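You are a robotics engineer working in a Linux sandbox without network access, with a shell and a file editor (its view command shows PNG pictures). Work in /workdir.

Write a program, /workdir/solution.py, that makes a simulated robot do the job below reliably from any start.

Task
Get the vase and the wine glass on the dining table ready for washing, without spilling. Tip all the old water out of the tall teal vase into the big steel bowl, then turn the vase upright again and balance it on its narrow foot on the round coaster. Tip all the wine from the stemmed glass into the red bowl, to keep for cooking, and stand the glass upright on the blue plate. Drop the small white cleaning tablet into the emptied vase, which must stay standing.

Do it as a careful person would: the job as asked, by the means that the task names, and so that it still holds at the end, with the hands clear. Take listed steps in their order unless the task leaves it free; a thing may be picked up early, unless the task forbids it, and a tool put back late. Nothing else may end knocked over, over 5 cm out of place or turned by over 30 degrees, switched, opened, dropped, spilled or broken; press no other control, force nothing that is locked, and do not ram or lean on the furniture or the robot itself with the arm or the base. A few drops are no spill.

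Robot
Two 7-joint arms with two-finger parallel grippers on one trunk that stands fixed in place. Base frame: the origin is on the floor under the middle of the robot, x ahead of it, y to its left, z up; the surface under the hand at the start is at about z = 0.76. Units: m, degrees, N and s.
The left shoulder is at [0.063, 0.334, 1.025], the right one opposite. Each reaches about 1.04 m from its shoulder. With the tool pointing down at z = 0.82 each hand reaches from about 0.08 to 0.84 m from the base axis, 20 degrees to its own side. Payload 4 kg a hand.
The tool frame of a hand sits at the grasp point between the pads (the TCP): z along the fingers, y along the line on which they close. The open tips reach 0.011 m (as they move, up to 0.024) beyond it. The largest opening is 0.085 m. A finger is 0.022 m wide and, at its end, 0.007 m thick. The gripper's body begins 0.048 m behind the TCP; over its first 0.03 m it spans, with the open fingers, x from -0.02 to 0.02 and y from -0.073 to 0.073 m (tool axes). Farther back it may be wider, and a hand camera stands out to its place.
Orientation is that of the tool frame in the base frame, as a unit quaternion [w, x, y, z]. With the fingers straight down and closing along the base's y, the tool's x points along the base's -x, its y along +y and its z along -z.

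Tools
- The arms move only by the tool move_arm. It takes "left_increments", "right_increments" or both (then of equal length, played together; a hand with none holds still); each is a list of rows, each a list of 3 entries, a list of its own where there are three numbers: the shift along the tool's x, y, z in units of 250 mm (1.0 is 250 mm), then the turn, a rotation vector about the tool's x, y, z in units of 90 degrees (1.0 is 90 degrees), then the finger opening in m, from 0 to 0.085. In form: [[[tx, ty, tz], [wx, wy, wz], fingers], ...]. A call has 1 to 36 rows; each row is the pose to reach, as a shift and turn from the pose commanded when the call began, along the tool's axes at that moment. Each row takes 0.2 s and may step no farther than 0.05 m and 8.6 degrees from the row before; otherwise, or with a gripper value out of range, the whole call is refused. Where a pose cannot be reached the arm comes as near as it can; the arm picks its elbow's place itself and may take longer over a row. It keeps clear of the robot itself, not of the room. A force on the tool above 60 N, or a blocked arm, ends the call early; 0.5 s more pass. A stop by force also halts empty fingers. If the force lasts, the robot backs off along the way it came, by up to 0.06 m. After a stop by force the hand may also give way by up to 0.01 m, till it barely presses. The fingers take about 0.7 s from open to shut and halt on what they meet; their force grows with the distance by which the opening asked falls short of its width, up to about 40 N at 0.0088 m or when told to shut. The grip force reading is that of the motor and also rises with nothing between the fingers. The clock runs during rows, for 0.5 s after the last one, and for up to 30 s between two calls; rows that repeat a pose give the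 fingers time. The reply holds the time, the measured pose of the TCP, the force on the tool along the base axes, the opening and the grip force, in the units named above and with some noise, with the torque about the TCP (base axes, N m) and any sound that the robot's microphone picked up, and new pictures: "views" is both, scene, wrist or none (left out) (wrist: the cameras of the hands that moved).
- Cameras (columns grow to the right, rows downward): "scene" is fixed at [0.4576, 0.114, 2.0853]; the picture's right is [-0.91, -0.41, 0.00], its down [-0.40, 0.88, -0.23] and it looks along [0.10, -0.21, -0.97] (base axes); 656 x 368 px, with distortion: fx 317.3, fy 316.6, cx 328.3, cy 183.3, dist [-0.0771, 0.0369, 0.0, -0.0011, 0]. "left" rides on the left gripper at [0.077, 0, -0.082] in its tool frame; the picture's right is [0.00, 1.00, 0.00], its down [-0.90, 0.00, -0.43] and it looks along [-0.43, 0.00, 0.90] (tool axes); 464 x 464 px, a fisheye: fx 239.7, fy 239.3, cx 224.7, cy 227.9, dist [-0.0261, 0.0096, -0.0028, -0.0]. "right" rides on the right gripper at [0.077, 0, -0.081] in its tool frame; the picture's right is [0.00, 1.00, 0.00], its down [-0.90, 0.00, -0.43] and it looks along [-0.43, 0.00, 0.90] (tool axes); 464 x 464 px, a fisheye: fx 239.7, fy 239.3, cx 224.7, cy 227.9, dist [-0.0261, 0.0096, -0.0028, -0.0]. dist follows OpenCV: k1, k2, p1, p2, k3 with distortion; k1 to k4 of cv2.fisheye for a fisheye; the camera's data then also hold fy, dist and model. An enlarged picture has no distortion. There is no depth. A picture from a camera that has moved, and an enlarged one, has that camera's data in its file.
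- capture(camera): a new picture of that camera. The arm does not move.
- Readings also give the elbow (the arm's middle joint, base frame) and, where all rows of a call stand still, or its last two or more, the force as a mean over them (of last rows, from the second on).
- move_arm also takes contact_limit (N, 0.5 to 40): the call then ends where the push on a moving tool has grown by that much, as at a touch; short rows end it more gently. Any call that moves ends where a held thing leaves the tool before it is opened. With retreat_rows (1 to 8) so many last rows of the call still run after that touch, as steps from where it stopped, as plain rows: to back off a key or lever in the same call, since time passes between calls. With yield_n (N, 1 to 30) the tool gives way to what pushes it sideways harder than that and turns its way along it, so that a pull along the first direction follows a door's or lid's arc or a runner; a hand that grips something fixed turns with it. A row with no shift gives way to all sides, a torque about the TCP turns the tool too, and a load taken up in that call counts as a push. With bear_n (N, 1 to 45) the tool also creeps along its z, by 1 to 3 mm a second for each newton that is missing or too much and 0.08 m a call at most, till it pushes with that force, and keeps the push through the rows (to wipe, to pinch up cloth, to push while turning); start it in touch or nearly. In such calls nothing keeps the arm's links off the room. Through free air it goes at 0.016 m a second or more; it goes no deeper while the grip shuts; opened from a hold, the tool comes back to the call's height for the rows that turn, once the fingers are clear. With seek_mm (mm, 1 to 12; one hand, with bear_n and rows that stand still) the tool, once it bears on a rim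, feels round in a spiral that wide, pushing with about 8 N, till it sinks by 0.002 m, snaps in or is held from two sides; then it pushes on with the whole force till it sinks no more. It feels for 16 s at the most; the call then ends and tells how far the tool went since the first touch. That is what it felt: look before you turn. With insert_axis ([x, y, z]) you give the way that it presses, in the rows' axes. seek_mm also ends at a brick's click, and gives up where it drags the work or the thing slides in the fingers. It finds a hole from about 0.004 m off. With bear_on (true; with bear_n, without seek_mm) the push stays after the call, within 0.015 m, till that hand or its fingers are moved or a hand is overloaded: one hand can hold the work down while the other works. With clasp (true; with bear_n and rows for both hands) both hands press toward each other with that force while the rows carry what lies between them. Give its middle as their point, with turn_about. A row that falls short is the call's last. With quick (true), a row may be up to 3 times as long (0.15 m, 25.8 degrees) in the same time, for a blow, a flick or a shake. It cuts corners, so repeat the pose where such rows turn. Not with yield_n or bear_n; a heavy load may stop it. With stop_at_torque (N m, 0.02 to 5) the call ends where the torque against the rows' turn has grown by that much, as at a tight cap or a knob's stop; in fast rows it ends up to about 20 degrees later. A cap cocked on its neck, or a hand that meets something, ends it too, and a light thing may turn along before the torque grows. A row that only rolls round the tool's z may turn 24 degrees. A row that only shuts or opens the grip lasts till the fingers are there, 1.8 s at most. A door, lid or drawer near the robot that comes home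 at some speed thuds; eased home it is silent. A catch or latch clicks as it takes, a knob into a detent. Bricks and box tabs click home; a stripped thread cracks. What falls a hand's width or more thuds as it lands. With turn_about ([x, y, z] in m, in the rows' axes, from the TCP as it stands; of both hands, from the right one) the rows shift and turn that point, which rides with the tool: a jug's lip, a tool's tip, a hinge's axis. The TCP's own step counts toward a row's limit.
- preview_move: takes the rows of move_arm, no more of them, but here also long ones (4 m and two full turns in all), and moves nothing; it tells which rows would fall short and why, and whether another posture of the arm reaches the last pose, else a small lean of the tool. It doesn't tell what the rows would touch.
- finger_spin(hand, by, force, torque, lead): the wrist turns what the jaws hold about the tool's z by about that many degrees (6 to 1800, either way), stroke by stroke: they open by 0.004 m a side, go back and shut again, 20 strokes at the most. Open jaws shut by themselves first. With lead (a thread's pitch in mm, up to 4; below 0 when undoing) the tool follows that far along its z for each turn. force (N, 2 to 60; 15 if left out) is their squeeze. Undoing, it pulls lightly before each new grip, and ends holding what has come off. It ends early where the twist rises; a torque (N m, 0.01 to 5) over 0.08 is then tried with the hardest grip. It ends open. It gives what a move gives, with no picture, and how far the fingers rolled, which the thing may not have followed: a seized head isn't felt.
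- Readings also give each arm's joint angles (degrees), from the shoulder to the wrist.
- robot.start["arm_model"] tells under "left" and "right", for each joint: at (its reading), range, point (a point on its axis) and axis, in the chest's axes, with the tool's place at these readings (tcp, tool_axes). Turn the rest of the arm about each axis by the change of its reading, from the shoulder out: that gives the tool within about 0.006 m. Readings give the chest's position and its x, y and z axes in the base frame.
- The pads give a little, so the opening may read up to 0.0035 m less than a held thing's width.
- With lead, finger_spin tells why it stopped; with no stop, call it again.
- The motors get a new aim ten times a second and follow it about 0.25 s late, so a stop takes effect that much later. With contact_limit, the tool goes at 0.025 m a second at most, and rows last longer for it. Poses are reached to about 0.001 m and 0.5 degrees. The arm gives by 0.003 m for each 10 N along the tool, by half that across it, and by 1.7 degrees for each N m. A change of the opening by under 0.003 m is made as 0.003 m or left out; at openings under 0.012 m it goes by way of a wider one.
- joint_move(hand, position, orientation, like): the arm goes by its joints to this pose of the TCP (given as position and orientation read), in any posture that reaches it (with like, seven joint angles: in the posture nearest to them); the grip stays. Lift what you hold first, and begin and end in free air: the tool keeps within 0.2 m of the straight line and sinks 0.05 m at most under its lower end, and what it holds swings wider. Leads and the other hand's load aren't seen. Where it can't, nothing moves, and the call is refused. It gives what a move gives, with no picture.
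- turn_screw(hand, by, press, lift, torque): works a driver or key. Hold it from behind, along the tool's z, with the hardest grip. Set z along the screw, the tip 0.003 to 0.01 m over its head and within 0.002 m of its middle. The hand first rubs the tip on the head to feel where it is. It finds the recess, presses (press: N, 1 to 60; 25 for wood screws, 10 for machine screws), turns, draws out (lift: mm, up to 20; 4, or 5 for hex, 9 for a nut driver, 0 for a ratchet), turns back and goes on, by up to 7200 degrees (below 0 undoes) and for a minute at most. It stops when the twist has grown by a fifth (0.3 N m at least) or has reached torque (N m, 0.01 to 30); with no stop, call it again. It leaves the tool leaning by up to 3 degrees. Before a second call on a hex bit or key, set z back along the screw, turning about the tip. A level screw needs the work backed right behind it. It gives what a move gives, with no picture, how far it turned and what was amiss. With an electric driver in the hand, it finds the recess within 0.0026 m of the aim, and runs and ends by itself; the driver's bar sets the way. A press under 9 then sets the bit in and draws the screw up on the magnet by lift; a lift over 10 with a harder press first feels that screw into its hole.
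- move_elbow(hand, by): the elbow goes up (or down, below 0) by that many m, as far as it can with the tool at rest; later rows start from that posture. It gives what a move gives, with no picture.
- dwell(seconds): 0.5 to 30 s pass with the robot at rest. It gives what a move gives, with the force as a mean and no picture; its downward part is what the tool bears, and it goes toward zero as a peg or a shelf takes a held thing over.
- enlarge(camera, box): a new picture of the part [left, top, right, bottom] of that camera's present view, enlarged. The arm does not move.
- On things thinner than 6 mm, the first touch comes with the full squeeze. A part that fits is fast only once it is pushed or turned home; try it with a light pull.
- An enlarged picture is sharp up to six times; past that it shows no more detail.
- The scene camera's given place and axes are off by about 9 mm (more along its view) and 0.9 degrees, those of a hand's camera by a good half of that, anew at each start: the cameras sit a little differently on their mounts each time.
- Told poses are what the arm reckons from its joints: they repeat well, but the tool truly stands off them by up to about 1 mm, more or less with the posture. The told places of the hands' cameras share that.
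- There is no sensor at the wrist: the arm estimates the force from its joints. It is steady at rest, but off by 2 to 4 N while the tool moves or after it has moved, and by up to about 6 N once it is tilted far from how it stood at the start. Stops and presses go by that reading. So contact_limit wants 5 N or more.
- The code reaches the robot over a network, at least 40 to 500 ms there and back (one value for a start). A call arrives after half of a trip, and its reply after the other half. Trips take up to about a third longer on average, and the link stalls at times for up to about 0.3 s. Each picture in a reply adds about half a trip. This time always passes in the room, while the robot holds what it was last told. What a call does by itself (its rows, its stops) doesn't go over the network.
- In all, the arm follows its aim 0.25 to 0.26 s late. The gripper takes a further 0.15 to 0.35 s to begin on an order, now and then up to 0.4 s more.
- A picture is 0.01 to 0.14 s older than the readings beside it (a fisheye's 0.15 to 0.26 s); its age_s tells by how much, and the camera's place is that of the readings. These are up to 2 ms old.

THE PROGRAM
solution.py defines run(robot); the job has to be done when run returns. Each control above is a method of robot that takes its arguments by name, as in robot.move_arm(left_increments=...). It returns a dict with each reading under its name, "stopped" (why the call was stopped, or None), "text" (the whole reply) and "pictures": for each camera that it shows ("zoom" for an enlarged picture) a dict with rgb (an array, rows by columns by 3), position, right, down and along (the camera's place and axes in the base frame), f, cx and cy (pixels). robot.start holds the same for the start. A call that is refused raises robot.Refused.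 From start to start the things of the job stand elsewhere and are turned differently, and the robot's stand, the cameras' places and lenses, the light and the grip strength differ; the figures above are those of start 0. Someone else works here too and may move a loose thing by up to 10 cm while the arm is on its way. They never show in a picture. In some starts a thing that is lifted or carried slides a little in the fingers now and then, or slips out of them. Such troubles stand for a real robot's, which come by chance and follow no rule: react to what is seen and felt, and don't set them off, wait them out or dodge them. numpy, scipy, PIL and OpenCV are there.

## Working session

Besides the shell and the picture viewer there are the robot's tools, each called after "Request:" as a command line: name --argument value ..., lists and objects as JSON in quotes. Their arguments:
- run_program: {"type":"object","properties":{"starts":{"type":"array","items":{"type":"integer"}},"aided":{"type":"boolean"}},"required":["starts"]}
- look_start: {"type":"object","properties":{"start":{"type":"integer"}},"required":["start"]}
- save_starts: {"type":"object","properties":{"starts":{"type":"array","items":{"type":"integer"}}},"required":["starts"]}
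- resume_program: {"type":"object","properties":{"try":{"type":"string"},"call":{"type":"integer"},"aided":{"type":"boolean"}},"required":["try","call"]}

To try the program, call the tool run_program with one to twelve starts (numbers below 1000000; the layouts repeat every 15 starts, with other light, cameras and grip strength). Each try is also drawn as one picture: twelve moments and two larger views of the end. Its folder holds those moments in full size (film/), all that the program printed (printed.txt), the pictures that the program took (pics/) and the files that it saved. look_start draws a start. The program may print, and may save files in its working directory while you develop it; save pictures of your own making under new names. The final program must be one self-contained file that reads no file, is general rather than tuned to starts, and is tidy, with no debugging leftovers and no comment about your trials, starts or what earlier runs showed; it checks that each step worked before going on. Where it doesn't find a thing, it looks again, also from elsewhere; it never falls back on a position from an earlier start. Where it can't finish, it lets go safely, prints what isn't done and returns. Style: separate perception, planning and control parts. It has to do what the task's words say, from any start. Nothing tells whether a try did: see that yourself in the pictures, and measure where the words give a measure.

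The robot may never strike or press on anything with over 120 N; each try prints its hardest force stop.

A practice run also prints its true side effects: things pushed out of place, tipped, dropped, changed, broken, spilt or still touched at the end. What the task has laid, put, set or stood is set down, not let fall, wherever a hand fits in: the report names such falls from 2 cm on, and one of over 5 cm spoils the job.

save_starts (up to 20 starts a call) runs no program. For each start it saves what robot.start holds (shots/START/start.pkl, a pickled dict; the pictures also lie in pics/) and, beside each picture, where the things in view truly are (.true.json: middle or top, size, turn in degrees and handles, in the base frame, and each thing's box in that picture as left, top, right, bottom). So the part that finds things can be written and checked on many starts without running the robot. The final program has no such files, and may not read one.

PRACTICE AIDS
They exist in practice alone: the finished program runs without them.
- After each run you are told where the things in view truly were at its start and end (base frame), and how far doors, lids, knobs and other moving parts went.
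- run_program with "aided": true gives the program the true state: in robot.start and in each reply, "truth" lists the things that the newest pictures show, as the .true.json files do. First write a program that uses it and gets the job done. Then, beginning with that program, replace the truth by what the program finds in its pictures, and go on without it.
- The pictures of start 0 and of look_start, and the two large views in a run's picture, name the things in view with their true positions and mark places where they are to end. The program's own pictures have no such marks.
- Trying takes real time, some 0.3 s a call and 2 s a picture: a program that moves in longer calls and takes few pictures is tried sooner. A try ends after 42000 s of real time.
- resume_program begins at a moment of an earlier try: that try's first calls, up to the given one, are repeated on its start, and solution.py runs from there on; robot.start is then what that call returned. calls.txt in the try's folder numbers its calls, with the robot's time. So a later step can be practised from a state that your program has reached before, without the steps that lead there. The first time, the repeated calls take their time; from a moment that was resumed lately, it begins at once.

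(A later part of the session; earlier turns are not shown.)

```bash
cd /workdir && cat src/a_common.py src/b_perception.py
```

```text
"""Empties a vase and a wine glass into their bowls, stands them on a coaster and a plate, and
drops a cleaning tablet into the vase.

The file has four parts: shared geometry, perception, planning and control; run() is at the end.
Poses are 4 x 4 matrices in the base frame. The units are metres, degrees and newtons.
"""
import itertools
from dataclasses import dataclass
from functools import partial

import cv2
import numpy as np
from scipy import ndimage, optimize
from scipy.spatial.transform import Rotation

# ======================================================================================
# Shared geometry
# ======================================================================================

TABLE_Z = 0.76
HANDS = ("left", "right")
CAMERAS = (*HANDS, "scene")
OPEN = 0.085
WRIST_BACK = 0.31
FINGER_HALF_WIDTH = 0.011


@dataclass(frozen=True)
class Shape:
    """A round thing.

    outline has (height, radius) pairs from foot to rim, floor is how high the thing holds what is
    stood on it, and weight is that of a vessel when empty.
    """
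    name: str
    outline: tuple
    floor: float = 0.0
    weight: float = 0.0

    @property
    def height(self):
        return self.outline[-1][0]

    @property
    def rim(self):
        return self.outline[-1][1]

    @property
    def widest(self):
        return max(radius for _, radius in self.outline)

    def radius(self, height):
        return np.interp(height, *zip(*self.outline))


VASE = Shape("vase", ((0, 0.041), (0.12, 0.054), (0.17, 0.0585), (0.2, 0.0565), (0.262, 0.0385),
                      (0.275, 0.037), (0.289, 0.0392)), weight=9.5)
GLASS = Shape("wine glass", ((0, 0.033), (0.008, 0.005), (0.078, 0.005), (0.087, 0.0177),
                             (0.115, 0.0338), (0.135, 0.037), (0.16, 0.0347), (0.189, 0.0303)), weight=1.5)
LIQUID_WEIGHT = 2.0
# How much the glass widens with height under its belly.
GLASS_TAPER = 0.85
STEEL_BOWL = Shape("steel bowl", ((0, 0.055), (0.05, 0.105), (0.122, 0.127), (0.123, 0.127)))
RED_BOWL = Shape("red bowl", ((0, 0.05), (0.035, 0.086), (0.09, 0.1035)))
PLATE = Shape("blue plate", ((0, 0.06), (0.024, 0.0995)), floor=0.005)
COASTER = Shape("coaster", ((0, 0.048), (0.006, 0.048)), floor=0.007)
TABLET = Shape("tablet", ((0, 0.022), (0.016, 0.022)))
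TABLET_SIZE = (0.036, 0.026, 0.016)
THINGS = (STEEL_BOWL, RED_BOWL, PLATE, COASTER, VASE, GLASS, TABLET)


def other(hand):
    return HANDS[1 - HANDS.index(hand)]


def outward(hand):
    """The sign of y on that hand's side of the robot."""
    return 1 if hand == "left" else -1


def shift(x=0.0, y=0.0, z=0.0):
    """A translation; arrays give a batch of them."""
    offset = np.stack(np.broadcast_arrays(x, y, z), -1)
    pose = np.tile(np.eye(4), offset.shape[:-1] + (1, 1))
    pose[..., :3, 3] = offset
    return pose


def turn(axis, angle):
    """A rotation about "x", "y" or "z"; an array of angles gives a batch of them."""
    angle = np.radians(angle)
    i, j = {"x": (1, 2), "y": (2, 0), "z": (0, 1)}[axis]
    pose = np.tile(np.eye(4), np.shape(angle) + (1, 1))
    pose[..., i, i] = pose[..., j, j] = np.cos(angle)
    pose[..., j, i] = np.sin(angle)
    pose[..., i, j] = -np.sin(angle)
    return pose


def heading(x, y, z, yaw, pitch=0.0):
    """The tool with its camera on top, pointing along yaw and dipped by pitch below level."""
    return shift(x, y, z) @ turn("z", yaw) @ turn("y", 90 + np.asarray(pitch)) @ turn("z", 180)


def transform(pose, points):
    """Points (n, 3) given in the frame of each pose, in the base frame."""
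    return np.asarray(points) @ np.swapaxes(pose[..., :3, :3], -1, -2) + pose[..., None, :3, 3]


def rotation_between(a, b):
    """The rotation vector (degrees, in a's axes) that turns pose a into pose b."""
    return Rotation.from_matrix(a[:3, :3].T @ b[:3, :3]).as_rotvec(degrees=True)


def pose_gap(a, b):
    return np.linalg.norm(a[:3, 3] - b[:3, 3]), np.linalg.norm(rotation_between(a, b))


def blend(a, b, share):
    pose = a + (b - a) * share
    step = Rotation.from_rotvec(rotation_between(a, b) * share, degrees=True)
    pose[:3, :3] = a[:3, :3] @ step.as_matrix()
    return pose


def tool_pose(readings, hand):
    pose = shift(*readings[f"{hand}_position"])
    pose[:3, :3] = Rotation.from_quat(np.roll(readings[f"{hand}_orientation"], -1)).as_matrix()
    return pose


def grid(*choices):
    """Every combination of the choices, as one array for each of them."""
    return [values.ravel() for values in np.meshgrid(*choices, indexing="ij")]


class Failed(Exception):
    """A step did not work."""


# ======================================================================================
# Perception
# ======================================================================================

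# The part of the table within reach, as the ranges of x and y.
AREA = ((0.22, 1.12), (-0.8, 0.64))
GRAIN_PIXEL = 0.002
PATCH = 22
CONTOUR_POINTS = 48
PEAKS = 4
GLIMPSE = 0.06
CLEAR_SIGHT = 0.2
WELL_SHOWN = 0.27
# The factor by which a slightly different place must fit better than the known one.
INERTIA = 2.5
# The rear ends of the pale strips on the open fingers, in the tool frame.
FINGER_MARKS = np.array([(FINGER_HALF_WIDTH, 0.0458, -0.0277), (FINGER_HALF_WIDTH, -0.0458, -0.0277)])
MARK_TOLERANCE = 0.00006
# How far each camera may sit from where it is said to: three shifts, then three turns.
MOUNT_SPREAD = np.repeat([(0.004, 0.4), (0.004, 0.4), (0.012, 0.7)], 3, axis=1)


class View:
    """One picture and the camera that took it."""

    def __init__(self, camera, picture, mounts):
        self.camera, self.picture, self.mounts = camera, picture, mounts
        self.told_pose = shift(*picture["position"])
        self.told_pose[:3, :3] = np.transpose([picture[axis] for axis in ("right", "down", "along")])
        self.planes = cv2.split(np.asarray(picture["rgb"], np.float32))

    @property
    def pose(self):
        return self.told_pose @ self.mounts[self.camera]

    def project(self, points):
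        """The columns and rows at which points (..., 3) appear; far outside where the lens can't see."""
        pose, lens = self.pose.astype(np.float32), self.picture
        x, y, z = np.moveaxis((points.astype(np.float32) - pose[:3, 3]) @ pose[:3, :3], -1, 0)
        radius = np.hypot(x, y) + 1e-9
        angle = np.arctan2(radius, z)
        k = [float(term) for term in lens["dist"]]
        if lens["model"] == "fisheye":
            seen, square = angle < 1.04, angle ** 2
            scale = angle / radius * (1 + square * (k[0] + square * (k[1] + square * (k[2] + square * k[3]))))
            u, v = x * scale, y * scale
        else:
            seen = angle < 1.0
            x, y = x / np.maximum(z, 0.1), y / np.maximum(z, 0.1)
            square = x * x + y * y
            scale = 1 + square * (k[0] + square * (k[1] + square * k[4])) + 2 * (k[2] * y + k[3] * x)
            u, v = x * scale + k[3] * square, y * scale + k[2] * square
        return (np.where(seen, lens["f"] * u + lens["cx"], -999).astype(np.float32),
                np.where(seen, lens["fy"] * v + lens["cy"], -999).astype(np.float32))

    def sample(self, spots):
        """Red, green and blue at the spots (columns, rows); NaN outside the picture."""
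        return np.array([cv2.remap(plane, *spots, cv2.INTER_LINEAR, borderValue=np.nan) for plane in self.planes])


def on_plane(camera, rays, axis, level):
    """Where rays, given in a camera's frame, reach a level along one of the axes."""
    eye, rays = camera[:3, 3], rays @ camera[:3, :3].T
    return eye + rays * (level - eye[axis]) / rays[:, axis, None]


def nudge(change):
    """The pose for a small change: three shifts, then three turns."""
    x, y, z, roll, pitch, yaw = np.moveaxis(change, -1, 0)
    return shift(x, y, z) @ turn("z", yaw) @ turn("y", pitch) @ turn("x", roll)


def table_points(columns, rows):
    """The places on the table of pixels of a picture of its grain."""
    x, y = AREA[0][0] + GRAIN_PIXEL * columns, AREA[1][0] + GRAIN_PIXEL * rows
    return np.stack(np.broadcast_arrays(x, y, TABLE_Z), -1)


def grain(view):
    """The table's wood grain as if seen from straight above, and where the view shows it."""
    columns, rows = (np.arange((high - low) / GRAIN_PIXEL) for low, high in AREA)
    red, green, blue = np.nan_to_num(view.sample(view.project(table_points(columns, rows[:, None]))))
    wood = (red > 110) & (green > 0.72 * red) & (green < 1.05 * red) & (blue < 0.97 * green)
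    wood = cv2.erode(cv2.medianBlur(wood.astype(np.uint8), 9), np.ones((7, 7))).astype(np.float32)
    shade = np.log(blue + green + 20) * wood
    detail = shade - wood * cv2.GaussianBlur(shade, (0, 0), 5) / (cv2.GaussianBlur(wood, (0, 0), 5) + 1e-6)
    return cv2.GaussianBlur(np.tanh(15 * detail), (0, 0), 1), cv2.blur(wood, (2 * PATCH, 2 * PATCH)) > 0.85


def match_grain(first, second, reach):
    """Pairs (n, 2, 3) of table places at which two pictures of the grain show the same patch."""
    pairs, border = [], PATCH + reach
    usable = (first[1] & second[1])[border:-border:PATCH, border:-border:PATCH]
    for row, column in border + PATCH * np.argwhere(usable):
        fit = cv2.matchTemplate(second[0][row - border:row + border, column - border:column + border],
                                first[0][row - PATCH:row + PATCH, column - PATCH:column + PATCH],
                                cv2.TM_CCOEFF_NORMED)
        i, j = np.unravel_index(fit.argmax(), fit.shape)
        if fit[i, j] > 0.55 and 0 < min(i, j) and max(i, j) < 2 * reach:
            down, right = ((c - a) / (4 * b - 2 * a - 2 * c + 1e-9)
                           for a, b, c in (fit[i - 1:i + 2, j], fit[i, j - 1:j + 2]))
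            pairs.append([(column, row), (column + j + right - reach, row + i + down - reach)])
    return table_points(*np.moveaxis(np.reshape(pairs, (-1, 2, 2)), -1, 0))


def mark_ray(views, lens, mark):
    """Where a hand's camera sees a mark on its open fingers, in its own frame, and how surely."""
    span = np.arange(-0.014, 0.016, 0.0002)
    points = transform(np.linalg.inv(lens), mark + np.stack(np.broadcast_arrays(0, span, span[:, None]), -1))
    brightness = np.mean([view.sample(view.project(transform(view.pose, points))) for view in views], (0, 1))
    strip = cv2.GaussianBlur(np.pad(np.ones((46, 25), np.float32), ((15, 0), (10, 10))), (0, 0), 2)
    likeness = cv2.matchTemplate(np.log(np.nan_to_num(brightness) + 10), strip, cv2.TM_CCOEFF_NORMED)
    row, column = np.unravel_index(likeness.argmax(), likeness.shape)
    return points[[row + 15], column + 22], ramp(likeness.max(), 0.8, 0.9)


def ramp(value, low, high):
    return np.clip((value - low) / (high - low), 0, 1)


def teal(red, green, blue):
    return np.clip((green - red - np.maximum(0, blue - green)) / (green + 20), -0.15, 0.35)


def scarlet(red, green, blue):
    return ramp((red - green - 2 * np.maximum(0, green - blue)) / (red + 20), 0.05, 0.4)


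def cobalt(red, green, blue):
    return ramp((blue - np.maximum(red, green)) / (blue + 20), 0.0, 0.15)


def grey(red, green, blue):
    return ramp(np.maximum(abs(red - blue), abs(green - blue)) / (red + 20), 0.3, 0.15)


def wooden(red, green, blue):
    return ramp(red, 50, 80) * ramp(green / (red + 1), 0.56, 0.64) * ramp(red - blue, -5, 10)


# Each of these tells, up to 1, how much four colours across a contour look like a thing's edge.

def colour_edge(colour, deep, inside, outside, beyond):
    return np.maximum(0, colour(*inside) - colour(*outside))


def vase_edge(deep, inside, outside, beyond):
    deep, inside, outside = teal(*deep), teal(*inside), teal(*outside)
    return ramp(inside - outside, 0.03, 0.4) * ramp(np.maximum(deep, inside), 0, 0.1)


def steel_edge(deep, inside, outside, beyond):
    warmer = 2 * (outside[0] - inside[0]) - (outside[2] - inside[2])
    return ramp(warmer, 10, 70) * grey(*inside) * grey(*deep) * wooden(*outside)


def coaster_edge(deep, inside, outside, beyond):
    steps = np.diff(np.log([green + blue + 10 for _, green, blue in (deep, inside, outside, beyond)]), axis=0)
    shadow = np.clip((steps[0] + steps[2]) / 2, 0, None)
    return np.clip((steps[1] - shadow) / 0.12, -0.5, 1) * wooden(*inside) * wooden(*outside) * (1 - grey(*deep))


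def glass_edge(deep, inside, outside, beyond):
    contrasts = np.array([(b - a) / (a + b + 40) for a, b in ((inside, outside), (outside, beyond))])
    edge, clutter = ramp((0.7 * abs(contrasts) + 0.3 * contrasts).mean(1), 0.03, 0.22)
    return edge * ramp(np.minimum(teal(*inside), teal(*outside)), 0.15, 0.05) - 0.8 * clutter


def tablet_edge(deep, inside, outside, beyond):
    paleness = np.array([blue / (red + 1) for red, _, blue in (inside, outside, beyond)])
    edge, glare = ramp(-np.diff(paleness, axis=0), 0.02, 0.16)
    return (edge - 0.8 * glare) * grey(*inside) * ramp(inside[1] / (outside[1] + 1), 0.6, 0.8) * wooden(*outside)


def round_contour(outline, eyes):
    """Loops of points along the silhouette of a round thing, for eyes (n, 3) in its frame.

    Either half runs up the wall where the sight grazes it, and along a circle at each bend.
    """
    heights, radii = np.float32(outline).T
    x, y, z = eyes.T[..., None]
    away, slopes = np.hypot(x, y) + 1e-6, np.diff(radii) / np.diff(heights)
    grazing = np.arccos(np.clip((radii[1:] + slopes * (z - heights[1:])) / away, -1, 1))
    angles = np.hstack([0 * x, grazing.repeat(2, 1), 0 * x + np.pi])
    heights, radii = heights.repeat(2), radii.repeat(2)
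    lengths = (radii[1:] * np.maximum(0, np.diff(angles)) + 1e-7
               + np.diff(heights) * abs(np.sin(angles[:, 1:])) * away / np.hypot(away, z - heights[1:]))
    ends = lengths.cumsum(1)
    marks = ends[:, -1:] * np.linspace(0, 1, CONTOUR_POINTS + 1, dtype=np.float32)[1::2]
    rows, piece = np.arange(len(eyes))[:, None], (marks[..., None] > ends[:, None]).sum(-1)
    rest = (ends[rows, piece] - marks) / lengths[rows, piece]
    height, radius, angle = (
        rest * values[rows, piece] + (1 - rest) * values[rows, piece + 1]
        for values in np.broadcast_arrays(heights, radii, angles))
    height, radius = np.hstack([height, height[:, ::-1]]), np.hstack([radius, radius[:, ::-1]])
    angle = np.arctan2(y, x) + np.hstack([angle, -angle[:, ::-1]])
    return np.stack([radius * np.cos(angle), radius * np.sin(angle), height], -1)


def box_contour(size, eyes):
    """The same for a box: along the lower edges of the sides that show, else the upper ones."""
    corners = np.float32([(1, 1), (-1, 1), (-1, -1), (1, -1), (1, 1)]) * size[:2] / 2
    along = np.linspace(corners[:-1], corners[1:], CONTOUR_POINTS // 4 + 1, axis=1)[:, 1::2]
    middles = along.mean(1, keepdims=True).repeat(along.shape[1], 1).reshape(-1, 2)
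    height = size[2] * np.where(eyes[:, :2] @ middles.T < (middles ** 2).sum(1), 0.95, 0.25)
    return np.stack(np.broadcast_arrays(*along.reshape(-1, 2).T, height), -1).astype(np.float32)


@dataclass(frozen=True)
class Looks:
    """How a thing is told in a picture.

    step is that of a search for it, and noise the support that a view gives by chance. A thing
    that has look-alikes must show well in two views to be found at a new place.
    """
    contour: object
    edge: object
    step: float = 0.016
    noise: float = 0.02
    look_alikes: bool = False


LOOKS = {
    STEEL_BOWL: Looks(partial(round_contour, STEEL_BOWL.outline[2:]), steel_edge),
    RED_BOWL: Looks(partial(round_contour, RED_BOWL.outline), partial(colour_edge, scarlet)),
    PLATE: Looks(partial(round_contour, PLATE.outline), partial(colour_edge, cobalt)),
    COASTER: Looks(partial(round_contour, COASTER.outline), coaster_edge, step=0.008, noise=0.06, look_alikes=True),
    VASE: Looks(partial(round_contour, VASE.outline), vase_edge),
    GLASS: Looks(partial(round_contour, GLASS.outline[2:]), glass_edge, step=0.006, noise=0.06, look_alikes=True),
    TABLET: Looks(partial(box_contour, TABLET_SIZE), tablet_edge, step=0.008, noise=0.08, look_alikes=True),
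}


def agreement(view, shape, poses, slack, pixels):
    """How well a view bears out each pose: about 1 where it shows the whole contour.

    Colours are compared across the contour, by slack (m) and some pixels to either side of it.
    """
    poses = poses.astype(np.float32)
    eyes = ((view.pose[:3, 3] - poses[:, None, :3, 3]) @ poses[:, :3, :3])[:, 0].astype(np.float32)
    points = LOOKS[shape].contour(eyes)
    spots = np.array(view.project(transform(poses, points)))
    across = (np.roll(spots, -1, -1) - np.roll(spots, 1, -1))[::-1] * np.float32([[[-1]], [[1]]])
    area = abs((across * (spots - spots.mean(-1, keepdims=True))).sum((0, 2))) / 4
    reach = np.hypot(pixels, slack * view.picture["f"] / np.linalg.norm(points - eyes[:, None], axis=-1))
    across *= reach / (np.hypot(*across) + 1e-6)
    edges = LOOKS[shape].edge(*(view.sample(spots + side * across) for side in (-3, -1, 1, 3)))
    return np.nan_to_num(edges).mean(1).clip(0) ** 2 * ramp(area, 0, 100)


def support(views, shape, poses, slack=0.002):
    """How sure the views make it that the thing is at each pose."""
    batches = np.array_split(poses, 1 + len(poses) // 1000)
    return np.concatenate([sum(agreement(view, shape, batch, slack, 2.0) for view in views) for batch in batches])


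def fit(views, shape, poses, slack=0.0005):
    """How exactly each of some neighbouring poses fits all the views that show the thing."""
    return np.prod([agreement(view, shape, poses, slack, 1.0) + GLIMPSE for view in views], 0)


def settled(shape, poses, places):
    """The poses put on whatever lies under them, and which of them leave the other things room."""
    poses, free = poses.copy(), np.ones(len(poses), bool)
    poses[:, 2, 3] = TABLE_Z
    for thing, place in places.items():
        distance = np.linalg.norm(poses[:, :2, 3] - place[:2, 3], axis=1)
        if thing.floor and not shape.floor and shape.widest < 0.1:
            poses[distance < thing.rim, 2, 3] += thing.floor
        elif thing is not shape and (thing.widest > 0.09 or thing is VASE and not shape.floor):
            free &= distance > 0.8 * (thing.radius(shape.height) + shape.radius(thing.height))
    return poses, free


def search(views, shape, places):
    """The few places on the table that look most like the thing."""
    step = LOOKS[shape].step
    x, y = grid(*(np.arange(low, high, step) for low, high in AREA))
    if shape in places:
        near = np.hypot(x - places[shape][0, 3], y - places[shape][1, 3]) < 0.14
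        x, y = x[near], y[near]
    poses, free = settled(shape, shift(x, y), places)
    scores, peaks = support(views, shape, poses, 0.8 * step) * free, []
    for _ in range(PEAKS):
        peaks.append(scores.argmax())
        scores[np.hypot(x - x[peaks[-1]], y - y[peaks[-1]]) < 0.03] = 0
    return list(poses[peaks])


def refine(views, shape, pose, places):
    """The best fit near a pose."""
    x, y, yaw = grid(*[(0, -1, 1, -2, 2)] * 2, (0, -1, 1, -2, 2, 3) if shape is TABLET else (0,))
    for step in np.geomspace(LOOKS[shape].step / 3, 0.0004, 6):
        poses = settled(shape, shift(step * x, step * y) @ pose @ turn("z", 11000 * step * yaw), places)[0]
        pose = poses[fit(views, shape, poses, step).argmax()]
    return pose


class Eyes:
    """Takes pictures and finds the things in them."""

    def __init__(self, robot):
        self.robot = robot
        self.mounts = {camera: np.eye(4) for camera in CAMERAS}
        self.lenses = {view.camera: np.linalg.inv(tool_pose(robot.start, view.camera)) @ view.pose
                       for view in self.views_of(robot.start) if view.camera in HANDS}
        self.vase_bottoms = []

    def lens(self, hand):
        """The pose of a hand's camera in its tool frame."""
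        return self.lenses[hand] @ self.mounts[hand]

    def views_of(self, reply):
        return [View(camera, picture, self.mounts) for camera, picture in reply["pictures"].items()]

    def capture(self, cameras):
        return [view for camera in cameras for view in self.views_of(self.robot.capture(camera=camera))]

    def calibrate(self, views):
        """Finds the cameras' true mounts, roughly and then finely.

        With them all views agree on where the grain lies, and the fingers show where they are.
        """
        for reach, marks in ((20, ()), (4, FINGER_MARKS)):
            grains, sightings = [grain(view) for view in views], []
            for (a, first), (b, second) in itertools.combinations(zip(views, grains), 2):
                pairs = match_grain(first, second, reach)
                sightings.append([(view, transform(np.linalg.inv(view.pose), pairs[:, side]))
                                  for side, view in enumerate((a, b))])
            fingers = [(hand, mark, *mark_ray([view for view in views if view.camera == hand], self.lens(hand), mark))
                       for hand in HANDS for mark in marks]

            def misfits(shares):
                self.mounts.update(zip(CAMERAS, nudge(shares.reshape(3, 6) * MOUNT_SPREAD)))
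                gaps = np.concatenate([on_plane(a.pose, first, 2, TABLE_Z) - on_plane(b.pose, second, 2, TABLE_Z)
                                       for (a, first), (b, second) in sightings]).ravel() / 0.002
                astray = [sureness * (on_plane(self.lens(hand), ray, 0, mark[0])[0] - mark) / MARK_TOLERANCE
                          for hand, mark, ray, sureness in fingers]
                return np.concatenate([gaps / (1 + (3 * gaps / reach) ** 2) ** 0.35, *astray, shares])

            misfits(optimize.least_squares(misfits, np.zeros(18), ftol=1e-5).x)

    def find(self, shape, views, places):
        """Where the views show the thing standing, or None if they leave that open.

        A glimpse is enough to confirm the place where it was; a new place needs a clear sight.
        """
        looks, known = LOOKS[shape], places.get(shape, np.eye(4))
        poses = np.array([known] + [refine(views, shape, pose, places)
                                    for pose in (known, *search(views, shape, places))])
        poses = poses @ turn("z", 180 * (poses[:, :3, 0] @ known[:3, 0] < 0))
        jumps = np.linalg.norm((poses - known)[:, :2, 3], axis=1) > 0.015
        agreements = np.array([agreement(view, shape, poses, 0.002, 2.0) for view in views])
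        scores = agreements.sum(0) - jumps * looks.noise * len(views) * (1 if shape in places else 2)
        if looks.look_alikes:
            scores[jumps & ((agreements > WELL_SHOWN).sum(0) < 2)] = 0
        if jumps[scores.argmax()]:
            return poses[scores.argmax()] if scores.max() > CLEAR_SIGHT else None
        if scores.max() < GLIMPSE + looks.noise or shape not in places:
            return None
        fits = fit(views, shape, poses[~jumps])
        return poses[~jumps][fits.argmax()] if fits.max() > INERTIA * fits[0] else known

    @staticmethod
    def measure_slide(view, gripped):
        """How far the vase has slid through the fingers from the pose in which it was gripped."""
        slides = np.arange(-0.004, 0.04, 0.001)
        return slides[fit([view], VASE, gripped @ shift(z=-slides), 0.001).argmax()]

    @staticmethod
    def measure_sway(views, plumb):
        """How far the hanging vase's foot is off the plumb line, if that is enough to be told."""
        roll, pitch = grid(*[np.arange(-7, 7.1, 0.5)] * 2)
        poses = plumb @ shift(z=VASE.height) @ turn("x", roll) @ turn("y", pitch) @ shift(z=-VASE.height)
        sway = (poses[fit(views, VASE, poses, 0.001).argmax()] - plumb)[:2, 3]
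        return sway * ramp(np.linalg.norm(sway), 0.004, 0.008)

    @staticmethod
    def sees_wine_at(view, tool):
        """Whether a dark pool shows in the upright glass between a hand's fingers."""
        span = np.linspace(-0.016, 0.016, 17)
        red = view.sample(view.project(transform(tool[None], np.transpose(grid(0, span, span)))))[0]
        return red.mean() < 0.55 * np.percentile(view.planes[0], 90)

    def sees_tablet_in(self, view, vase):
        """Whether a view down the vase's neck shows a pale patch that the first such view did not."""
        span = np.arange(-0.04, 0.041, 0.002)
        bottom = transform(vase, np.transpose(grid(span, span, TABLET.height))).reshape(len(span), -1, 3)
        self.vase_bottoms.append(np.log(view.sample(view.project(bottom))[0] + 20))
        change = ndimage.median_filter(self.vase_bottoms[-1] - self.vase_bottoms[0], 7)
        return change.max() - np.median(change) > 0.2
```

```bash
cd /workdir && cat src/d_plan.py src/e_rig.py; ls runs | tail -15; cat runs/040_start112/printed.txt
```

```text
# Upright cylinders (x, y, radius, top): the table, the robot's mast, and the borders of the
# working area, beyond which chairs and other things stand.
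SURROUNDINGS = [(0.7, 0, 5.0, TABLE_Z), (-0.08, 0, 0.05, 2.0),
                (5.96, 0, 5.0, 1.05), (0.8, 1.64, 1.0, 1.0), (0.8, -1.82, 1.0, 1.0)]
STANDOFF = 0.085
BACK_OFF = 0.065
HOVER = 0.1
TRAVEL_Z = TABLE_Z + 0.42
CEILING_Z = 1.64
SUPPORT_HEIGHT = 0.06
SUPPORT_SHARE = 0.65
TIP_REACH = 0.023
LENS = shift(0.077, 0, -0.082)
HELPER_BACK = shift(-0.03, 0, -0.08)
SHORTLIST = 8
HOPELESS = -0.5


@dataclass(frozen=True)
class Chore:
    """How a vessel is held and emptied, and where it ends."""
    vessel: Shape
    bowl: Shape
    stand: Shape
    grip_height: float
    grip_width: float
    squeeze: float
    full_tilt: float
    two_handed: bool
    leeway: float


# The vase is held by its neck, and the glass under its belly, where it rests on the pads.
WATER = Chore(VASE, STEEL_BOWL, COASTER, grip_height=0.274, grip_width=0.078,
              squeeze=0.015, full_tilt=120, two_handed=True, leeway=0.012)
WINE = Chore(GLASS, RED_BOWL, PLATE, grip_height=0.114, grip_width=0.072,
             squeeze=0.072, full_tilt=125, two_handed=False, leeway=0.025)


class Hold:
    """A level hand on a vessel, which may have slid some way through the fingers."""

    def __init__(self, hand, chore):
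        self.hand, self.chore = hand, chore
        self.slide = 0.0

    @property
    def tool(self):
        """The tool's pose in a frame under the foot, with x up along the axis."""
        return shift(self.chore.grip_height + self.slide, 0, 0.002)

    @property
    def load(self):
        """Spheres in the tool frame that cover the vessel."""
        return place_spheres(np.linalg.inv(self.tool), vessel_spheres(self.chore.vessel))

    def foot(self, pose):
        """The vessel's pose, with z along its axis, for a pose of the tool."""
        return pose @ np.linalg.inv(heading(0, 0, 0, 0) @ self.tool)


@dataclass
class Pour:
    """A vessel's poses at a series of tilts, and the hands' poses in the vessel's frame."""
    tilts: np.ndarray
    vessel: np.ndarray
    tools: dict

    def start(self, hand):
        return self.vessel[0] @ self.tools[hand]

    def tilt_at(self, hand, pose):
        return self.tilts[np.argmin([pose_gap(pose, step)[1] for step in self.vessel @ self.tools[hand]])]

    def paths(self, first, last):
        """The hands' paths from one tilt to another."""
        i, j = (np.argmin(abs(self.tilts - tilt)) for tilt in (first, last))
        steps = np.linspace(i, j, max(2, abs(i - j) + 1)).round().astype(int)
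        return {hand: self.vessel[steps] @ tool for hand, tool in self.tools.items()}


@dataclass
class Carry:
    """A loaded hand's path, the joint angles at its end, and its merit with what is to follow."""
    path: np.ndarray
    joints: np.ndarray
    merit: float


def vessel_spheres(shape):
    """Rings of points on a vessel's wall, in its own frame."""
    height, angle = grid(np.linspace(0, shape.height, 6), np.radians(np.arange(0, 360, 45)))
    radius = shape.radius(height)
    return np.column_stack([height, radius * np.cos(angle), radius * np.sin(angle),
                            np.full(len(height), 0.004)])


def offsets(spheres, cylinders):
    """How far each sphere's centre is outside each cylinder's wall, and above its top."""
    beside = np.linalg.norm(spheres[..., None, :2] - cylinders[:, :2], axis=-1) - cylinders[:, 2]
    return beside, spheres[..., None, 2] - cylinders[:, 3]


def clearance(spheres, cylinders):
    beside, above = offsets(spheres, cylinders)
    distance = np.where((beside > 0) & (above > 0), np.hypot(beside, above), np.maximum(beside, above))
    return (distance - spheres[..., None, 3]).min((-1, -2))


def rise_needed(spheres, cylinders, gap):
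    """How far the spheres must be raised together to pass over the cylinders by that gap."""
    beside, above = offsets(spheres, cylinders)
    room = (spheres[..., None, 3] + gap) ** 2 - np.maximum(beside, 0) ** 2
    return np.where(room > 0, np.sqrt(abs(room)) - above, -np.inf).max((-1, -2))


def separation(a, b):
    distance = np.linalg.norm(a[..., :, None, :3] - b[..., None, :, :3], axis=-1)
    return (distance - a[..., :, None, 3] - b[..., None, :, 3]).min((-1, -2))


def merit(joint_margin, free_space, arms_apart, spare_torque=np.inf):
    """Above 0 where a motion is possible; about 1 where it is comfortable in every respect."""
    terms = np.broadcast_arrays((joint_margin - 3) / 17, free_space / 0.04, (arms_apart - 0.01) / 0.05,
                                spare_torque / 2)
    return np.tanh(np.min(terms, 0) * 1.5) + 0.05 * np.tanh(np.array(terms) / 2).mean(0) - 0.05


def best_carry(carries, sequels):
    """The carry that is best together with the merit of its sequel, and its index."""
    merits = np.array([[carry.merit for carry in carries], sequels])
    merits = 0.8 * merits.min(0) + 0.2 * merits.mean(0)
    best = np.argmax(merits)
    return Carry(carries[best].path, carries[best].joints, merits[best]), best


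def straight(start, goal, steps):
    return np.array([blend(start, goal, share) for share in np.linspace(0, 1, steps)])


def at_height(pose, z):
    return shift(0, 0, z - pose[..., 2, 3]) @ pose


def rest_pose(hand):
    """Where a hand waits: out of the other's way, with a clear view of the table."""
    return heading(0.42, 0.45 * outward(hand) - 0.04, TABLE_Z + 0.53, -25 * outward(hand), 52)


class Planner:
    """Chooses poses and paths from the places of the things and the arms' joint angles."""

    def __init__(self, start, places, emptied, joints):
        self.arms = {hand: Kinematics(start, hand) for hand in HANDS}
        self.places, self.emptied, self.joints = places, emptied, joints
        self.grips_tried = {hand: [] for hand in HANDS}

    def weight(self, shape):
        if shape not in (VASE, GLASS):
            return 0.0
        return shape.weight + (0 if shape in self.emptied else LIQUID_WEIGHT)

    def obstacles(self, without=None):
        things = [(*place[:2, 3], shape.widest, place[2, 3] + shape.height + 0.004)
                  for shape, place in self.places.items() if shape is not without]
        pedestals = [(*arm.shoulder[:2], 0.05, arm.shoulder[2]) for arm in self.arms.values()]
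        return np.array(things + pedestals + SURROUNDINGS)

    def is_inside_arm(self, shape, place):
        middle = np.array([(*place[:2, 3], place[2, 3] + 0.7 * shape.height, 0.01)])
        return any(separation(arm.spheres(self.joints(hand), NO_FINGERS), middle) < 0
                   for hand, arm in self.arms.items())

    def rate(self, hand, track, held, fingers=OPEN_FINGERS, parts=slice(None)):
        """The merit of each of a batch of joint tracks, while the other arm is at rest."""
        arm, idle = self.arms[hand], self.arms[other(hand)]
        spheres = arm.spheres(track, fingers)
        apart = separation(spheres, idle.spheres(idle.posture(rest_pose(other(hand)), 1), OPEN_FINGERS))
        room = clearance(spheres[..., parts, :], self.obstacles(held))
        spare = arm.spare_torque(track, self.weight(held))
        return merit(arm.margin(track).min(-1), room.min(-1), apart.min(-1), spare.min(-1))

    def rate_poses(self, hand, poses, held, bend=-1, fingers=OPEN_FINGERS):
        return self.rate(hand, self.arms[hand].posture(poses, bend), held, fingers)

    def joints_for(self, hand, pose, bend):
        """Joint angles, well within their limits, that put the hand at a pose or near it."""
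        arm = self.arms[hand]
        joints = arm.posture(pose, bend)
        if arm.margin(joints) > 5:
            joints = arm.follow(joints, pose[None, None])[0, 0]
        joints[[1, 3]] += np.multiply((-0.5, 1), max(0, 25 - joints[3]))
        joints[5] = bend * max(abs(joints[5]), 15)
        return np.clip(joints, arm.low + 5, arm.high - 5)

    def above(self, hand, pose, bend):
        return self.joints_for(hand, at_height(pose, max(pose[2, 3], TRAVEL_Z)), bend)

    def can_go_straight(self, hand, goal):
        arm, joints = self.arms[hand], self.joints(hand)
        return arm.margin(arm.follow(joints, straight(arm.forward(joints)[0], goal, 9)[None, 1:])).min() > 0

    def joint_route(self, hand, goal):
        """Postures to pass through to the goal, clear of the things and of the other arm."""
        arm, start = self.arms[hand], self.joints(hand)
        swing, lean, elbow = grid((0, -20, 20), (0, -10, -20, -30, 10), (0, 15, 30, -15))
        detours = np.zeros((len(lean), 7))
        detours[:, [0, 1, 3]] = np.column_stack([swing, lean, elbow])
        shares = np.linspace(0, 1, 21)[1:-1, None]
        tracks = start + (goal - start) * shares + detours[:, None] * (1 - abs(2 * shares - 1))
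        spheres = arm.spheres(tracks, OPEN_FINGERS)
        idle = self.arms[other(hand)].spheres(self.joints(other(hand)), OPEN_FINGERS)
        room = np.min([clearance(spheres, self.obstacles()), separation(spheres, idle),
                       CEILING_Z + 0.05 - (spheres[..., 2] + spheres[..., 3]).max(-1)], (0, 2))
        middles = (start + goal) / 2 + detours
        room[(middles[:, 3] > arm.high[3] - 5) | (middles[:, 3] < 20)] = -1
        best = np.argmax(np.minimum(room, 0.05) - 1e-4 * abs(detours).sum(1))
        return [middles[best], goal] if detours[best].any() else [goal]

    def carries(self, hold, joints, goals):
        """For each goal, the best way there: up, round the shoulder over the things, and down."""
        arm, vessel = self.arms[hold.hand], hold.chore.vessel
        start, shoulder = arm.forward(joints)[0], shift(*arm.shoulder)
        bulge, lift = grid((0, 0.08, 0.16, -0.08), (0, 0.08, 0.16))
        shares = np.linspace(0, 1, 21)
        bulges = shift(np.outer(bulge, np.sin(np.pi * shares)))
        arcs = []
        for goal in goals:
            wrists = np.linalg.inv(shoulder) @ [start, goal] @ shift(z=-WRIST_BACK)
            swings = np.degrees(np.arctan2(wrists[:, 1, 3], wrists[:, 0, 3]))
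            local = [blend(*turn("z", -swings) @ wrists, share) for share in shares]
            arc = shoulder @ turn("z", np.linspace(*swings, len(shares))) @ bulges @ local
            arcs.append(at_height(arc @ shift(z=WRIST_BACK), max(start[2, 3], goal[2, 3])))
        spheres = hand_spheres(np.array(arcs), np.vstack([OPEN_FINGERS, hold.load]))
        rise = np.maximum(0, rise_needed(spheres, self.obstacles(vessel), 0.03).max(-1)) + lift
        arcs = shift(z=rise)[:, :, None] @ arcs
        paths = np.array([[np.concatenate([straight(start, arc[0], 5), arc, straight(arc[-1], goal, 5)])
                           for arc in variants] for goal, variants in zip(goals, arcs)])
        tracks = arm.follow(joints, np.concatenate(paths), rounds=2).reshape(*paths.shape[:3], 7)
        merits = self.rate(hold.hand, tracks, vessel, parts=LINKS) - 0.3 * abs(bulge) - 0.8 * rise
        return [Carry(paths[i, j], tracks[i, j, -1], merits[i, j] + 0.3) for i, j in enumerate(merits.argmax(1))]

    def side_poses(self, hold, place, stand_back):
        """Tool poses on the vessel standing at a place, best first, with their merits."""
        poses = heading(*place[:3, 3], np.arange(-140, 141, 5)) @ hold.tool
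        back = poses @ shift(z=-stand_back)
        stages = np.stack([poses, back, shift(z=0.12) @ poses, shift(z=0.06) @ back], 1)
        merits = self.rate_poses(hold.hand, stages, hold.chore.vessel)
        order = np.argsort(-merits)
        return poses[order], merits[order]

    def approach(self, vessel, grip):
        """Poses that lead from above, by way of the vessel's side, to the grip."""
        stages = grip @ shift(z=np.array([-STANDOFF, -0.05, 0, 0]))
        return [at_height(stages[0], self.places[vessel][2, 3] + vessel.height + 0.07), *stages]

    def on_stand(self, chore):
        return self.places[chore.stand] @ shift(z=chore.stand.floor)

    def free_spot(self, vessel, near):
        """The nearest place on the table with room for the vessel."""
        x, y = grid(np.arange(0.38, 0.76, 0.02), np.arange(-0.5, 0.4, 0.02))
        spots = np.column_stack([x, y, np.full((len(x), 2), (TABLE_Z, vessel.widest))])
        cylinders = self.obstacles(vessel)
        room = clearance(spots[:, None], cylinders[cylinders[:, 3] > TABLE_Z])
        best = np.argmax(10 * np.minimum(room, 0.06) - np.hypot(x - near[0, 3], y - near[1, 3]))
        return shift(x[best], y[best], TABLE_Z)

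    def lookouts(self, hand, place, bend):
        """Poses from which a free hand's camera sees a place, each from another side."""
        yaw, dip = grid(np.arange(-120, 121, 40), (55, 75, 95))
        poses = (heading(*place[:3, 3], yaw, dip) @ shift(z=-0.46 / np.sin(np.radians(dip)))
                 @ turn("y", 15))
        arm, busy = self.arms[hand], self.arms[other(hand)]
        joints = arm.posture(poses, bend)
        spheres = arm.spheres(joints, OPEN_FINGERS)
        merits = merit(arm.margin(joints), clearance(spheres, self.obstacles()),
                       separation(spheres, busy.spheres(self.joints(other(hand)), OPEN_FINGERS)) - 0.03)
        sides = np.arange(0, len(poses), 3) + merits.reshape(-1, 3).argmax(1)
        return [poses[i] for i in sorted(sides, key=lambda i: -merits[i])[:3] if merits[i] > 0.2]

    def rate_grip(self, hold, grip, grip_merit):
        """The merit of a grip with all the steps that are to follow; less if it has been tried already."""
        joints, merits = self.arms[hold.hand].posture(grip, -1), [grip_merit]
        if hold.chore.vessel not in self.emptied:
            carry = self.pour(hold, joints)[0]
            joints, merits = carry.joints, merits + [carry.merit]
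        merits.append(self.carry_over(hold, joints, self.on_stand(hold.chore)).merit)
        repeats = sum(np.less(pose_gap(grip, tried), (0.05, 45)).all() for tried in self.grips_tried[hold.hand])
        overall = min(merits) + 0.1 * sum(merits)
        return min(overall, overall * 0.7 ** repeats)

    def choose_hold(self, chore):
        """The best hold and the tool's pose for taking it, with either hand and from two sides."""
        options = []
        for hold in (Hold(hand, chore) for hand in HANDS):
            grips, merits = self.side_poses(hold, self.places[chore.vessel], STANDOFF)
            other_side = np.argmax(grips[:, :3, 2] @ grips[0, :3, 2] < 0.6)
            options += [(hold, grips[i], merits[i]) for i in (0, other_side)]
        hold, grip, _ = max(options, key=lambda option: self.rate_grip(*option))
        self.grips_tried[hold.hand].append(grip)
        return hold, grip

    def carry_over(self, hold, joints, place):
        """The way that brings the vessel a little above the place where it is to stand."""
        poses = self.side_poses(hold, place, BACK_OFF)[0][:SHORTLIST]
        carries = self.carries(hold, joints, shift(z=HOVER) @ poses)
        endings = np.stack([poses, poses @ shift(z=-BACK_OFF)], 1)
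        tracks = self.arms[hold.hand].follow([carry.joints for carry in carries], endings)
        return best_carry(carries, self.rate(hold.hand, tracks, hold.chore.vessel))[0]

    def pour_poses(self, hold, tilts, yaw, side, short, skew):
        """The vessel tipping sideways over the bowl, as low as it can, and the hands on it.

        One hand turns the vessel about its lip. A heavy vessel turns about the other hand's shut
        fingers instead, which lie across under its body and bear most of its weight.
        """
        chore, vessel = hold.chore, hold.chore.vessel
        tools = {hold.hand: hold.tool @ shift(np.zeros_like(side))}
        pivot_height, pivot_out = vessel.height, vessel.rim
        if chore.two_handed:
            pivot_height, pivot_out = SUPPORT_HEIGHT, vessel.radius(SUPPORT_HEIGHT) + FINGER_HALF_WIDTH
            tools[other(hold.hand)] = (shift(pivot_height, side * pivot_out) @ turn("y", 180 - skew)
                                       @ turn("z", -90 * side) @ shift(z=0.001))
        to_bowl = (vessel.height - pivot_height) * np.sin(np.radians(np.maximum(tilts, 90))) + short[:, None]
        poses = (heading(*self.places[chore.bowl][:2, 3], 0, yaw)[:, None] @ shift(y=-side[:, None] * to_bowl)
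                 @ turn("z", side[:, None] * tilts) @ shift(-pivot_height, -side * pivot_out)[:, None])
        spheres = [place_spheres(poses, vessel_spheres(vessel))]
        for hand, tool in tools.items():
            fingers = OPEN_FINGERS if hand == hold.hand else SHUT_FINGERS
            spheres.append(hand_spheres(poses @ tool[:, None], fingers))
        heights = rise_needed(np.concatenate(spheres, -2), self.obstacles(vessel), 0.022)
        if chore.two_handed:
            waiting = hand_spheres(poses[:, 0] @ tools[other(hold.hand)] @ HELPER_BACK, SHUT_FINGERS)
            heights[:, 0] = np.maximum(heights[:, 0], rise_needed(waiting, self.obstacles(vessel), 0.025))
        return poses, heights, tools

    def rate_pours(self, hold, options, joints=None):
        """The merits of ways of pouring: easy on the arms, and low over the bowl's middle."""
        chore, tilts = hold.chore, np.linspace(0, hold.chore.full_tilt, 7)
        poses, heights, tools = self.pour_poses(hold, tilts, *options)
        poses = shift(z=heights) @ poses
        arm, paths = self.arms[hold.hand], poses @ hold.tool
        track = arm.follow(arm.posture(paths[:, 0], -1) if joints is None else joints, paths)
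        if chore.two_handed:
            helper, paths = self.arms[other(hold.hand)], poses @ tools[other(hold.hand)][:, None]
            paths = np.concatenate([paths[:, :1] @ HELPER_BACK, paths], 1)
            helping = helper.follow(helper.posture(paths[:, 0], -1), paths)
            bodies = arm.spheres(track, OPEN_FINGERS), helper.spheres(helping[:, 1:], SHUT_FINGERS)
            links = np.concatenate([body[..., LINKS, :] for body in bodies], -2)
            weight, share = self.weight(chore.vessel), SUPPORT_SHARE * np.sin(np.radians(tilts)) ** 2
            spare = arm.spare_torque(track, (1 - share) * weight), helper.spare_torque(helping[:, 1:], share * weight)
            merits = merit(np.minimum(arm.margin(track).min(1), helper.margin(helping).min(1)),
                           clearance(links, self.obstacles(chore.vessel)).min(1), separation(*bodies).min(1),
                           np.min(spare, (0, 2)))
        else:
            merits = self.rate(hold.hand, track, chore.vessel, parts=LINKS)
        mouth = (poses[:, -3:] @ shift(chore.vessel.height))[..., 2, 3].mean(1)
        fall, off_middle = mouth - TABLE_Z - chore.bowl.height, options[2] / chore.bowl.rim
        return np.where(merits > 0, merits * np.exp(-3 * (fall - 0.08) - (1.8 * off_middle) ** 8), merits)

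    def pour(self, hold, joints):
        """The best way of pouring, and the way to its beginning."""
        chore = hold.chore
        short, skews = np.array([0.2, 0.35, 0.55]) * chore.bowl.rim, (-12, 0, 12) if chore.two_handed else (0,)
        options = np.array(grid(np.arange(-120, 121, 10), (1, -1), short, skews))
        options = options[:, np.argsort(-self.rate_pours(hold, options))[:SHORTLIST]]
        tilts = np.linspace(0, chore.full_tilt, 61)
        poses, heights, tools = self.pour_poses(hold, tilts, *options)
        heights = ndimage.gaussian_filter1d(ndimage.maximum_filter1d(heights, 7), 2.5, mode="nearest")
        poses = shift(z=heights) @ poses
        carries = self.carries(hold, joints, poses[:, 0] @ hold.tool)
        carry, best = best_carry(carries, self.rate_pours(hold, options, [carry.joints for carry in carries]))
        return carry, Pour(tilts, poses[best], {hand: tool[best] for hand, tool in tools.items()})

    def tablet_approach(self):
        """The hand for the tablet, poses that lead to the grip, and the width between the pads."""
        quarter, pitch = grid(np.arange(4), (90, 80, 70, 60, 50))
        tips = 0.003 + FINGER_HALF_WIDTH * np.cos(np.radians(pitch))
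        grips = self.places[TABLET] @ heading(0, 0, tips, 90 * quarter, pitch) @ shift(z=-TIP_REACH)
        stages = grips[:, None] @ shift(z=np.array([-0.08, -0.03, 0, 0]))
        checked = np.concatenate([stages, shift(z=np.array([0.08, 0.16])) @ stages[:, :1]], 1)
        options = []
        for hand in HANDS:
            merits = self.rate_poses(hand, checked, TABLET, 1, NO_FINGERS)
            merits *= np.where(merits > 0, 1 - (90 - pitch) / 200 - 0.08 * (quarter % 2), 1)
            best = np.argmax(merits)
            options.append((min(merits[best], self.tablet_drop(hand)[1]),
                            hand, stages[best], TABLET_SIZE[1 - quarter[best] % 2]))
        return max(options, key=lambda option: option[0])[1:]

    def tablet_drop(self, hand):
        """Poses that bring the fingertips down to the vase's mouth, and their merit."""
        yaw, pitch = grid(np.arange(-90, 91, 15), (90, 75, 60, 45, 30))
        tips = VASE.height + 0.01 + 0.015 * np.cos(np.radians(pitch))
        poses = self.places[VASE] @ heading(0, 0, tips, yaw, pitch) @ shift(z=0.004 - TIP_REACH)
        stages = shift(z=np.array([0.06, 0.03, 0])) @ poses[:, None]
        merits = self.rate_poses(hand, stages, None, 1, NO_FINGERS)
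        best = np.argmax(merits - (90 - pitch) / 300 - abs(yaw) / 2000)
        return stages[best], merits[best]

    def peering(self):
        """A hand, and the pose in which its camera is right above the vase's neck."""
        yaw, pitch, height = grid(np.arange(-90, 91, 15), (90, 80, 70), (0.18, 0.15))
        poses = self.places[VASE] @ heading(0, 0, VASE.height + height, yaw, pitch) @ np.linalg.inv(LENS)
        merits = np.array([self.rate_poses(hand, poses[:, None], None, 1) for hand in HANDS])
        side, best = np.unravel_index(np.argmax(merits - (90 - pitch) / 300 - abs(yaw) / 2000), merits.shape)
        return HANDS[side], poses[best]


# ======================================================================================
# Control
# ======================================================================================

# Speeds as (metres, degrees) per row.
FREE = (0.035, 7.0)
CARRY = (0.02, 4.0)
CAREFUL = (0.008, 2.0)
FEEL = (0.002, 1.0)
MAX_ROWS = 36
# Up to this tilt nothing runs out.
DRY_TILT = 50
SLIDE_LIMIT = 0.012
TABLET_OPENING = 0.06
ROUNDS = 16


class Moved(Failed):
    """A thing is no longer where the plan has it."""


class Missing(Failed):
    """A thing does not show from any side."""


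class Refused(Failed):
    """The robot would not begin a move."""


class Stopped(Failed):
    """A move has ended early, on a touch or a slip."""


class Rig:
    """The robot's calls in terms of poses, and its latest readings."""

    def __init__(self, robot):
        self.robot = robot
        self.readings = robot.start
        self.fingers = {hand: OPEN for hand in HANDS}

    def read(self, hand, name):
        return np.array(self.readings[f"{hand}_{name}"])

    def joints(self, hand):
        return self.read(hand, "joint angles")

    def pose(self, hand):
        return tool_pose(self.readings, hand)

    def twist(self, hand):
        """The torque on the tool about the line of its fingers."""
        return self.read(hand, "wrist_torque") @ self.pose(hand)[:3, 2]

    def load(self):
        """The weight that both hands bear together."""
        return -sum(self.read(hand, "force")[2] for hand in HANDS)

    def grips(self, hand):
        """Whether something keeps the fingers from closing as far as they were told to."""
        return self.read(hand, "opening") > self.fingers[hand] + 0.002

    def call(self, name, **arguments):
        """Makes a call that moves or waits, and raises if it did not run to its end."""
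        try:
            self.readings = getattr(self.robot, name)(**arguments)
        except self.robot.Refused as refusal:
            raise Refused(f"{name} was refused: {refusal}") from refusal
        if self.readings["stopped"]:
            raise Stopped(self.readings["stopped"])

    def wait(self, seconds):
        self.call("dwell", seconds=seconds)

    def send(self, steps, **options):
        """Plays rows; steps holds each hand's poses relative to its present aim."""
        for hand, poses in steps.items():
            options[f"{hand}_increments"] = [
                [(pose[:3, 3] / 0.25).tolist(), (rotation_between(np.eye(4), pose) / 90).tolist(),
                 self.fingers[hand]] for pose in poses]
        self.call("move_arm", **options)

    def follow(self, paths, speed, **options):
        """Moves one hand, or both in step, along paths that begin where the hands are."""
        gaps = [[pose_gap(a, b) for a, b in zip(path, path[1:])] for path in paths.values()]
        clock = np.append(0, np.cumsum((np.array(gaps) / speed).max((0, 2)) + 1e-6))

        def pose_at(path, moment):
            index = min(np.interp(moment, clock, np.arange(len(clock))), len(clock) - 1 - 1e-9)
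            return blend(path[int(index)], path[int(index) + 1], index % 1)

        marks = np.linspace(0, clock[-1], 2 + int(clock[-1] / (MAX_ROWS - 4)))
        for begin, end in zip(marks, marks[1:]):
            count = np.arange(1, np.ceil(end - begin) + 4)
            paces = np.minimum(np.minimum(count, count[::-1]), 4)
            moments = begin + (end - begin) * np.cumsum(paces) / paces.sum()
            self.send({hand: np.linalg.inv(pose_at(path, begin)) @ [pose_at(path, m) for m in moments]
                       for hand, path in paths.items()}, **options)
            for hand, path in paths.items():
                distance, angle = pose_gap(self.pose(hand), pose_at(path, end))
                if distance > 0.015 or angle > 5:
                    raise Failed(f"the {hand} hand fell short by {distance:.3f} m and {angle:.0f} degrees")

    def move(self, hand, goal, speed, **options):
        self.follow({hand: [self.pose(hand), goal]}, speed, **options)

    def feel(self, hand, goal):
        """Moves slowly towards the goal until the hand pushes on something; tells whether it did."""
        try:
            self.move(hand, goal, FEEL, contact_limit=6)
        except Stopped:
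            return True
        return False

    def grip(self, hand, opening):
        """Sets the fingers, waits until they rest, and returns their opening."""
        self.fingers[hand] = float(opening)
        self.send({hand: [np.eye(4)] * 3})
        return float(self.read(hand, "opening"))

    def swing(self, hand, arm, goal, splits=3):
        """Goes to a posture by the joints; a swing that the robot refuses is made in pieces."""
        start, pose = self.joints(hand), arm.forward(goal)[0]
        orientation = np.roll(Rotation.from_matrix(pose[:3, :3]).as_quat(), 1)
        try:
            self.call("joint_move", hand=hand, position=pose[:3, 3].tolist(),
                      orientation=orientation.tolist(), like=goal.tolist())
        except Refused:
            if splits:
                self.swing(hand, arm, (start + goal) / 2, splits - 1)
                self.swing(hand, arm, goal, splits - 1)
            else:
                self.follow({hand: arm.forward(np.linspace(start, goal, 6))[0]}, FREE)
039_start50
039_start70
039_start85
040_start108
040_start109
040_start110
040_start111
040_start112
040_start113
040_start114
040_start115
040_start116
040_start117
040_start118
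040_start119
A step did not work: the vase has slid too far to be tipped
A step did not work: stopped (left hand): the held thing left the tool; the commanded pose is now the measured one
The job is done.
```

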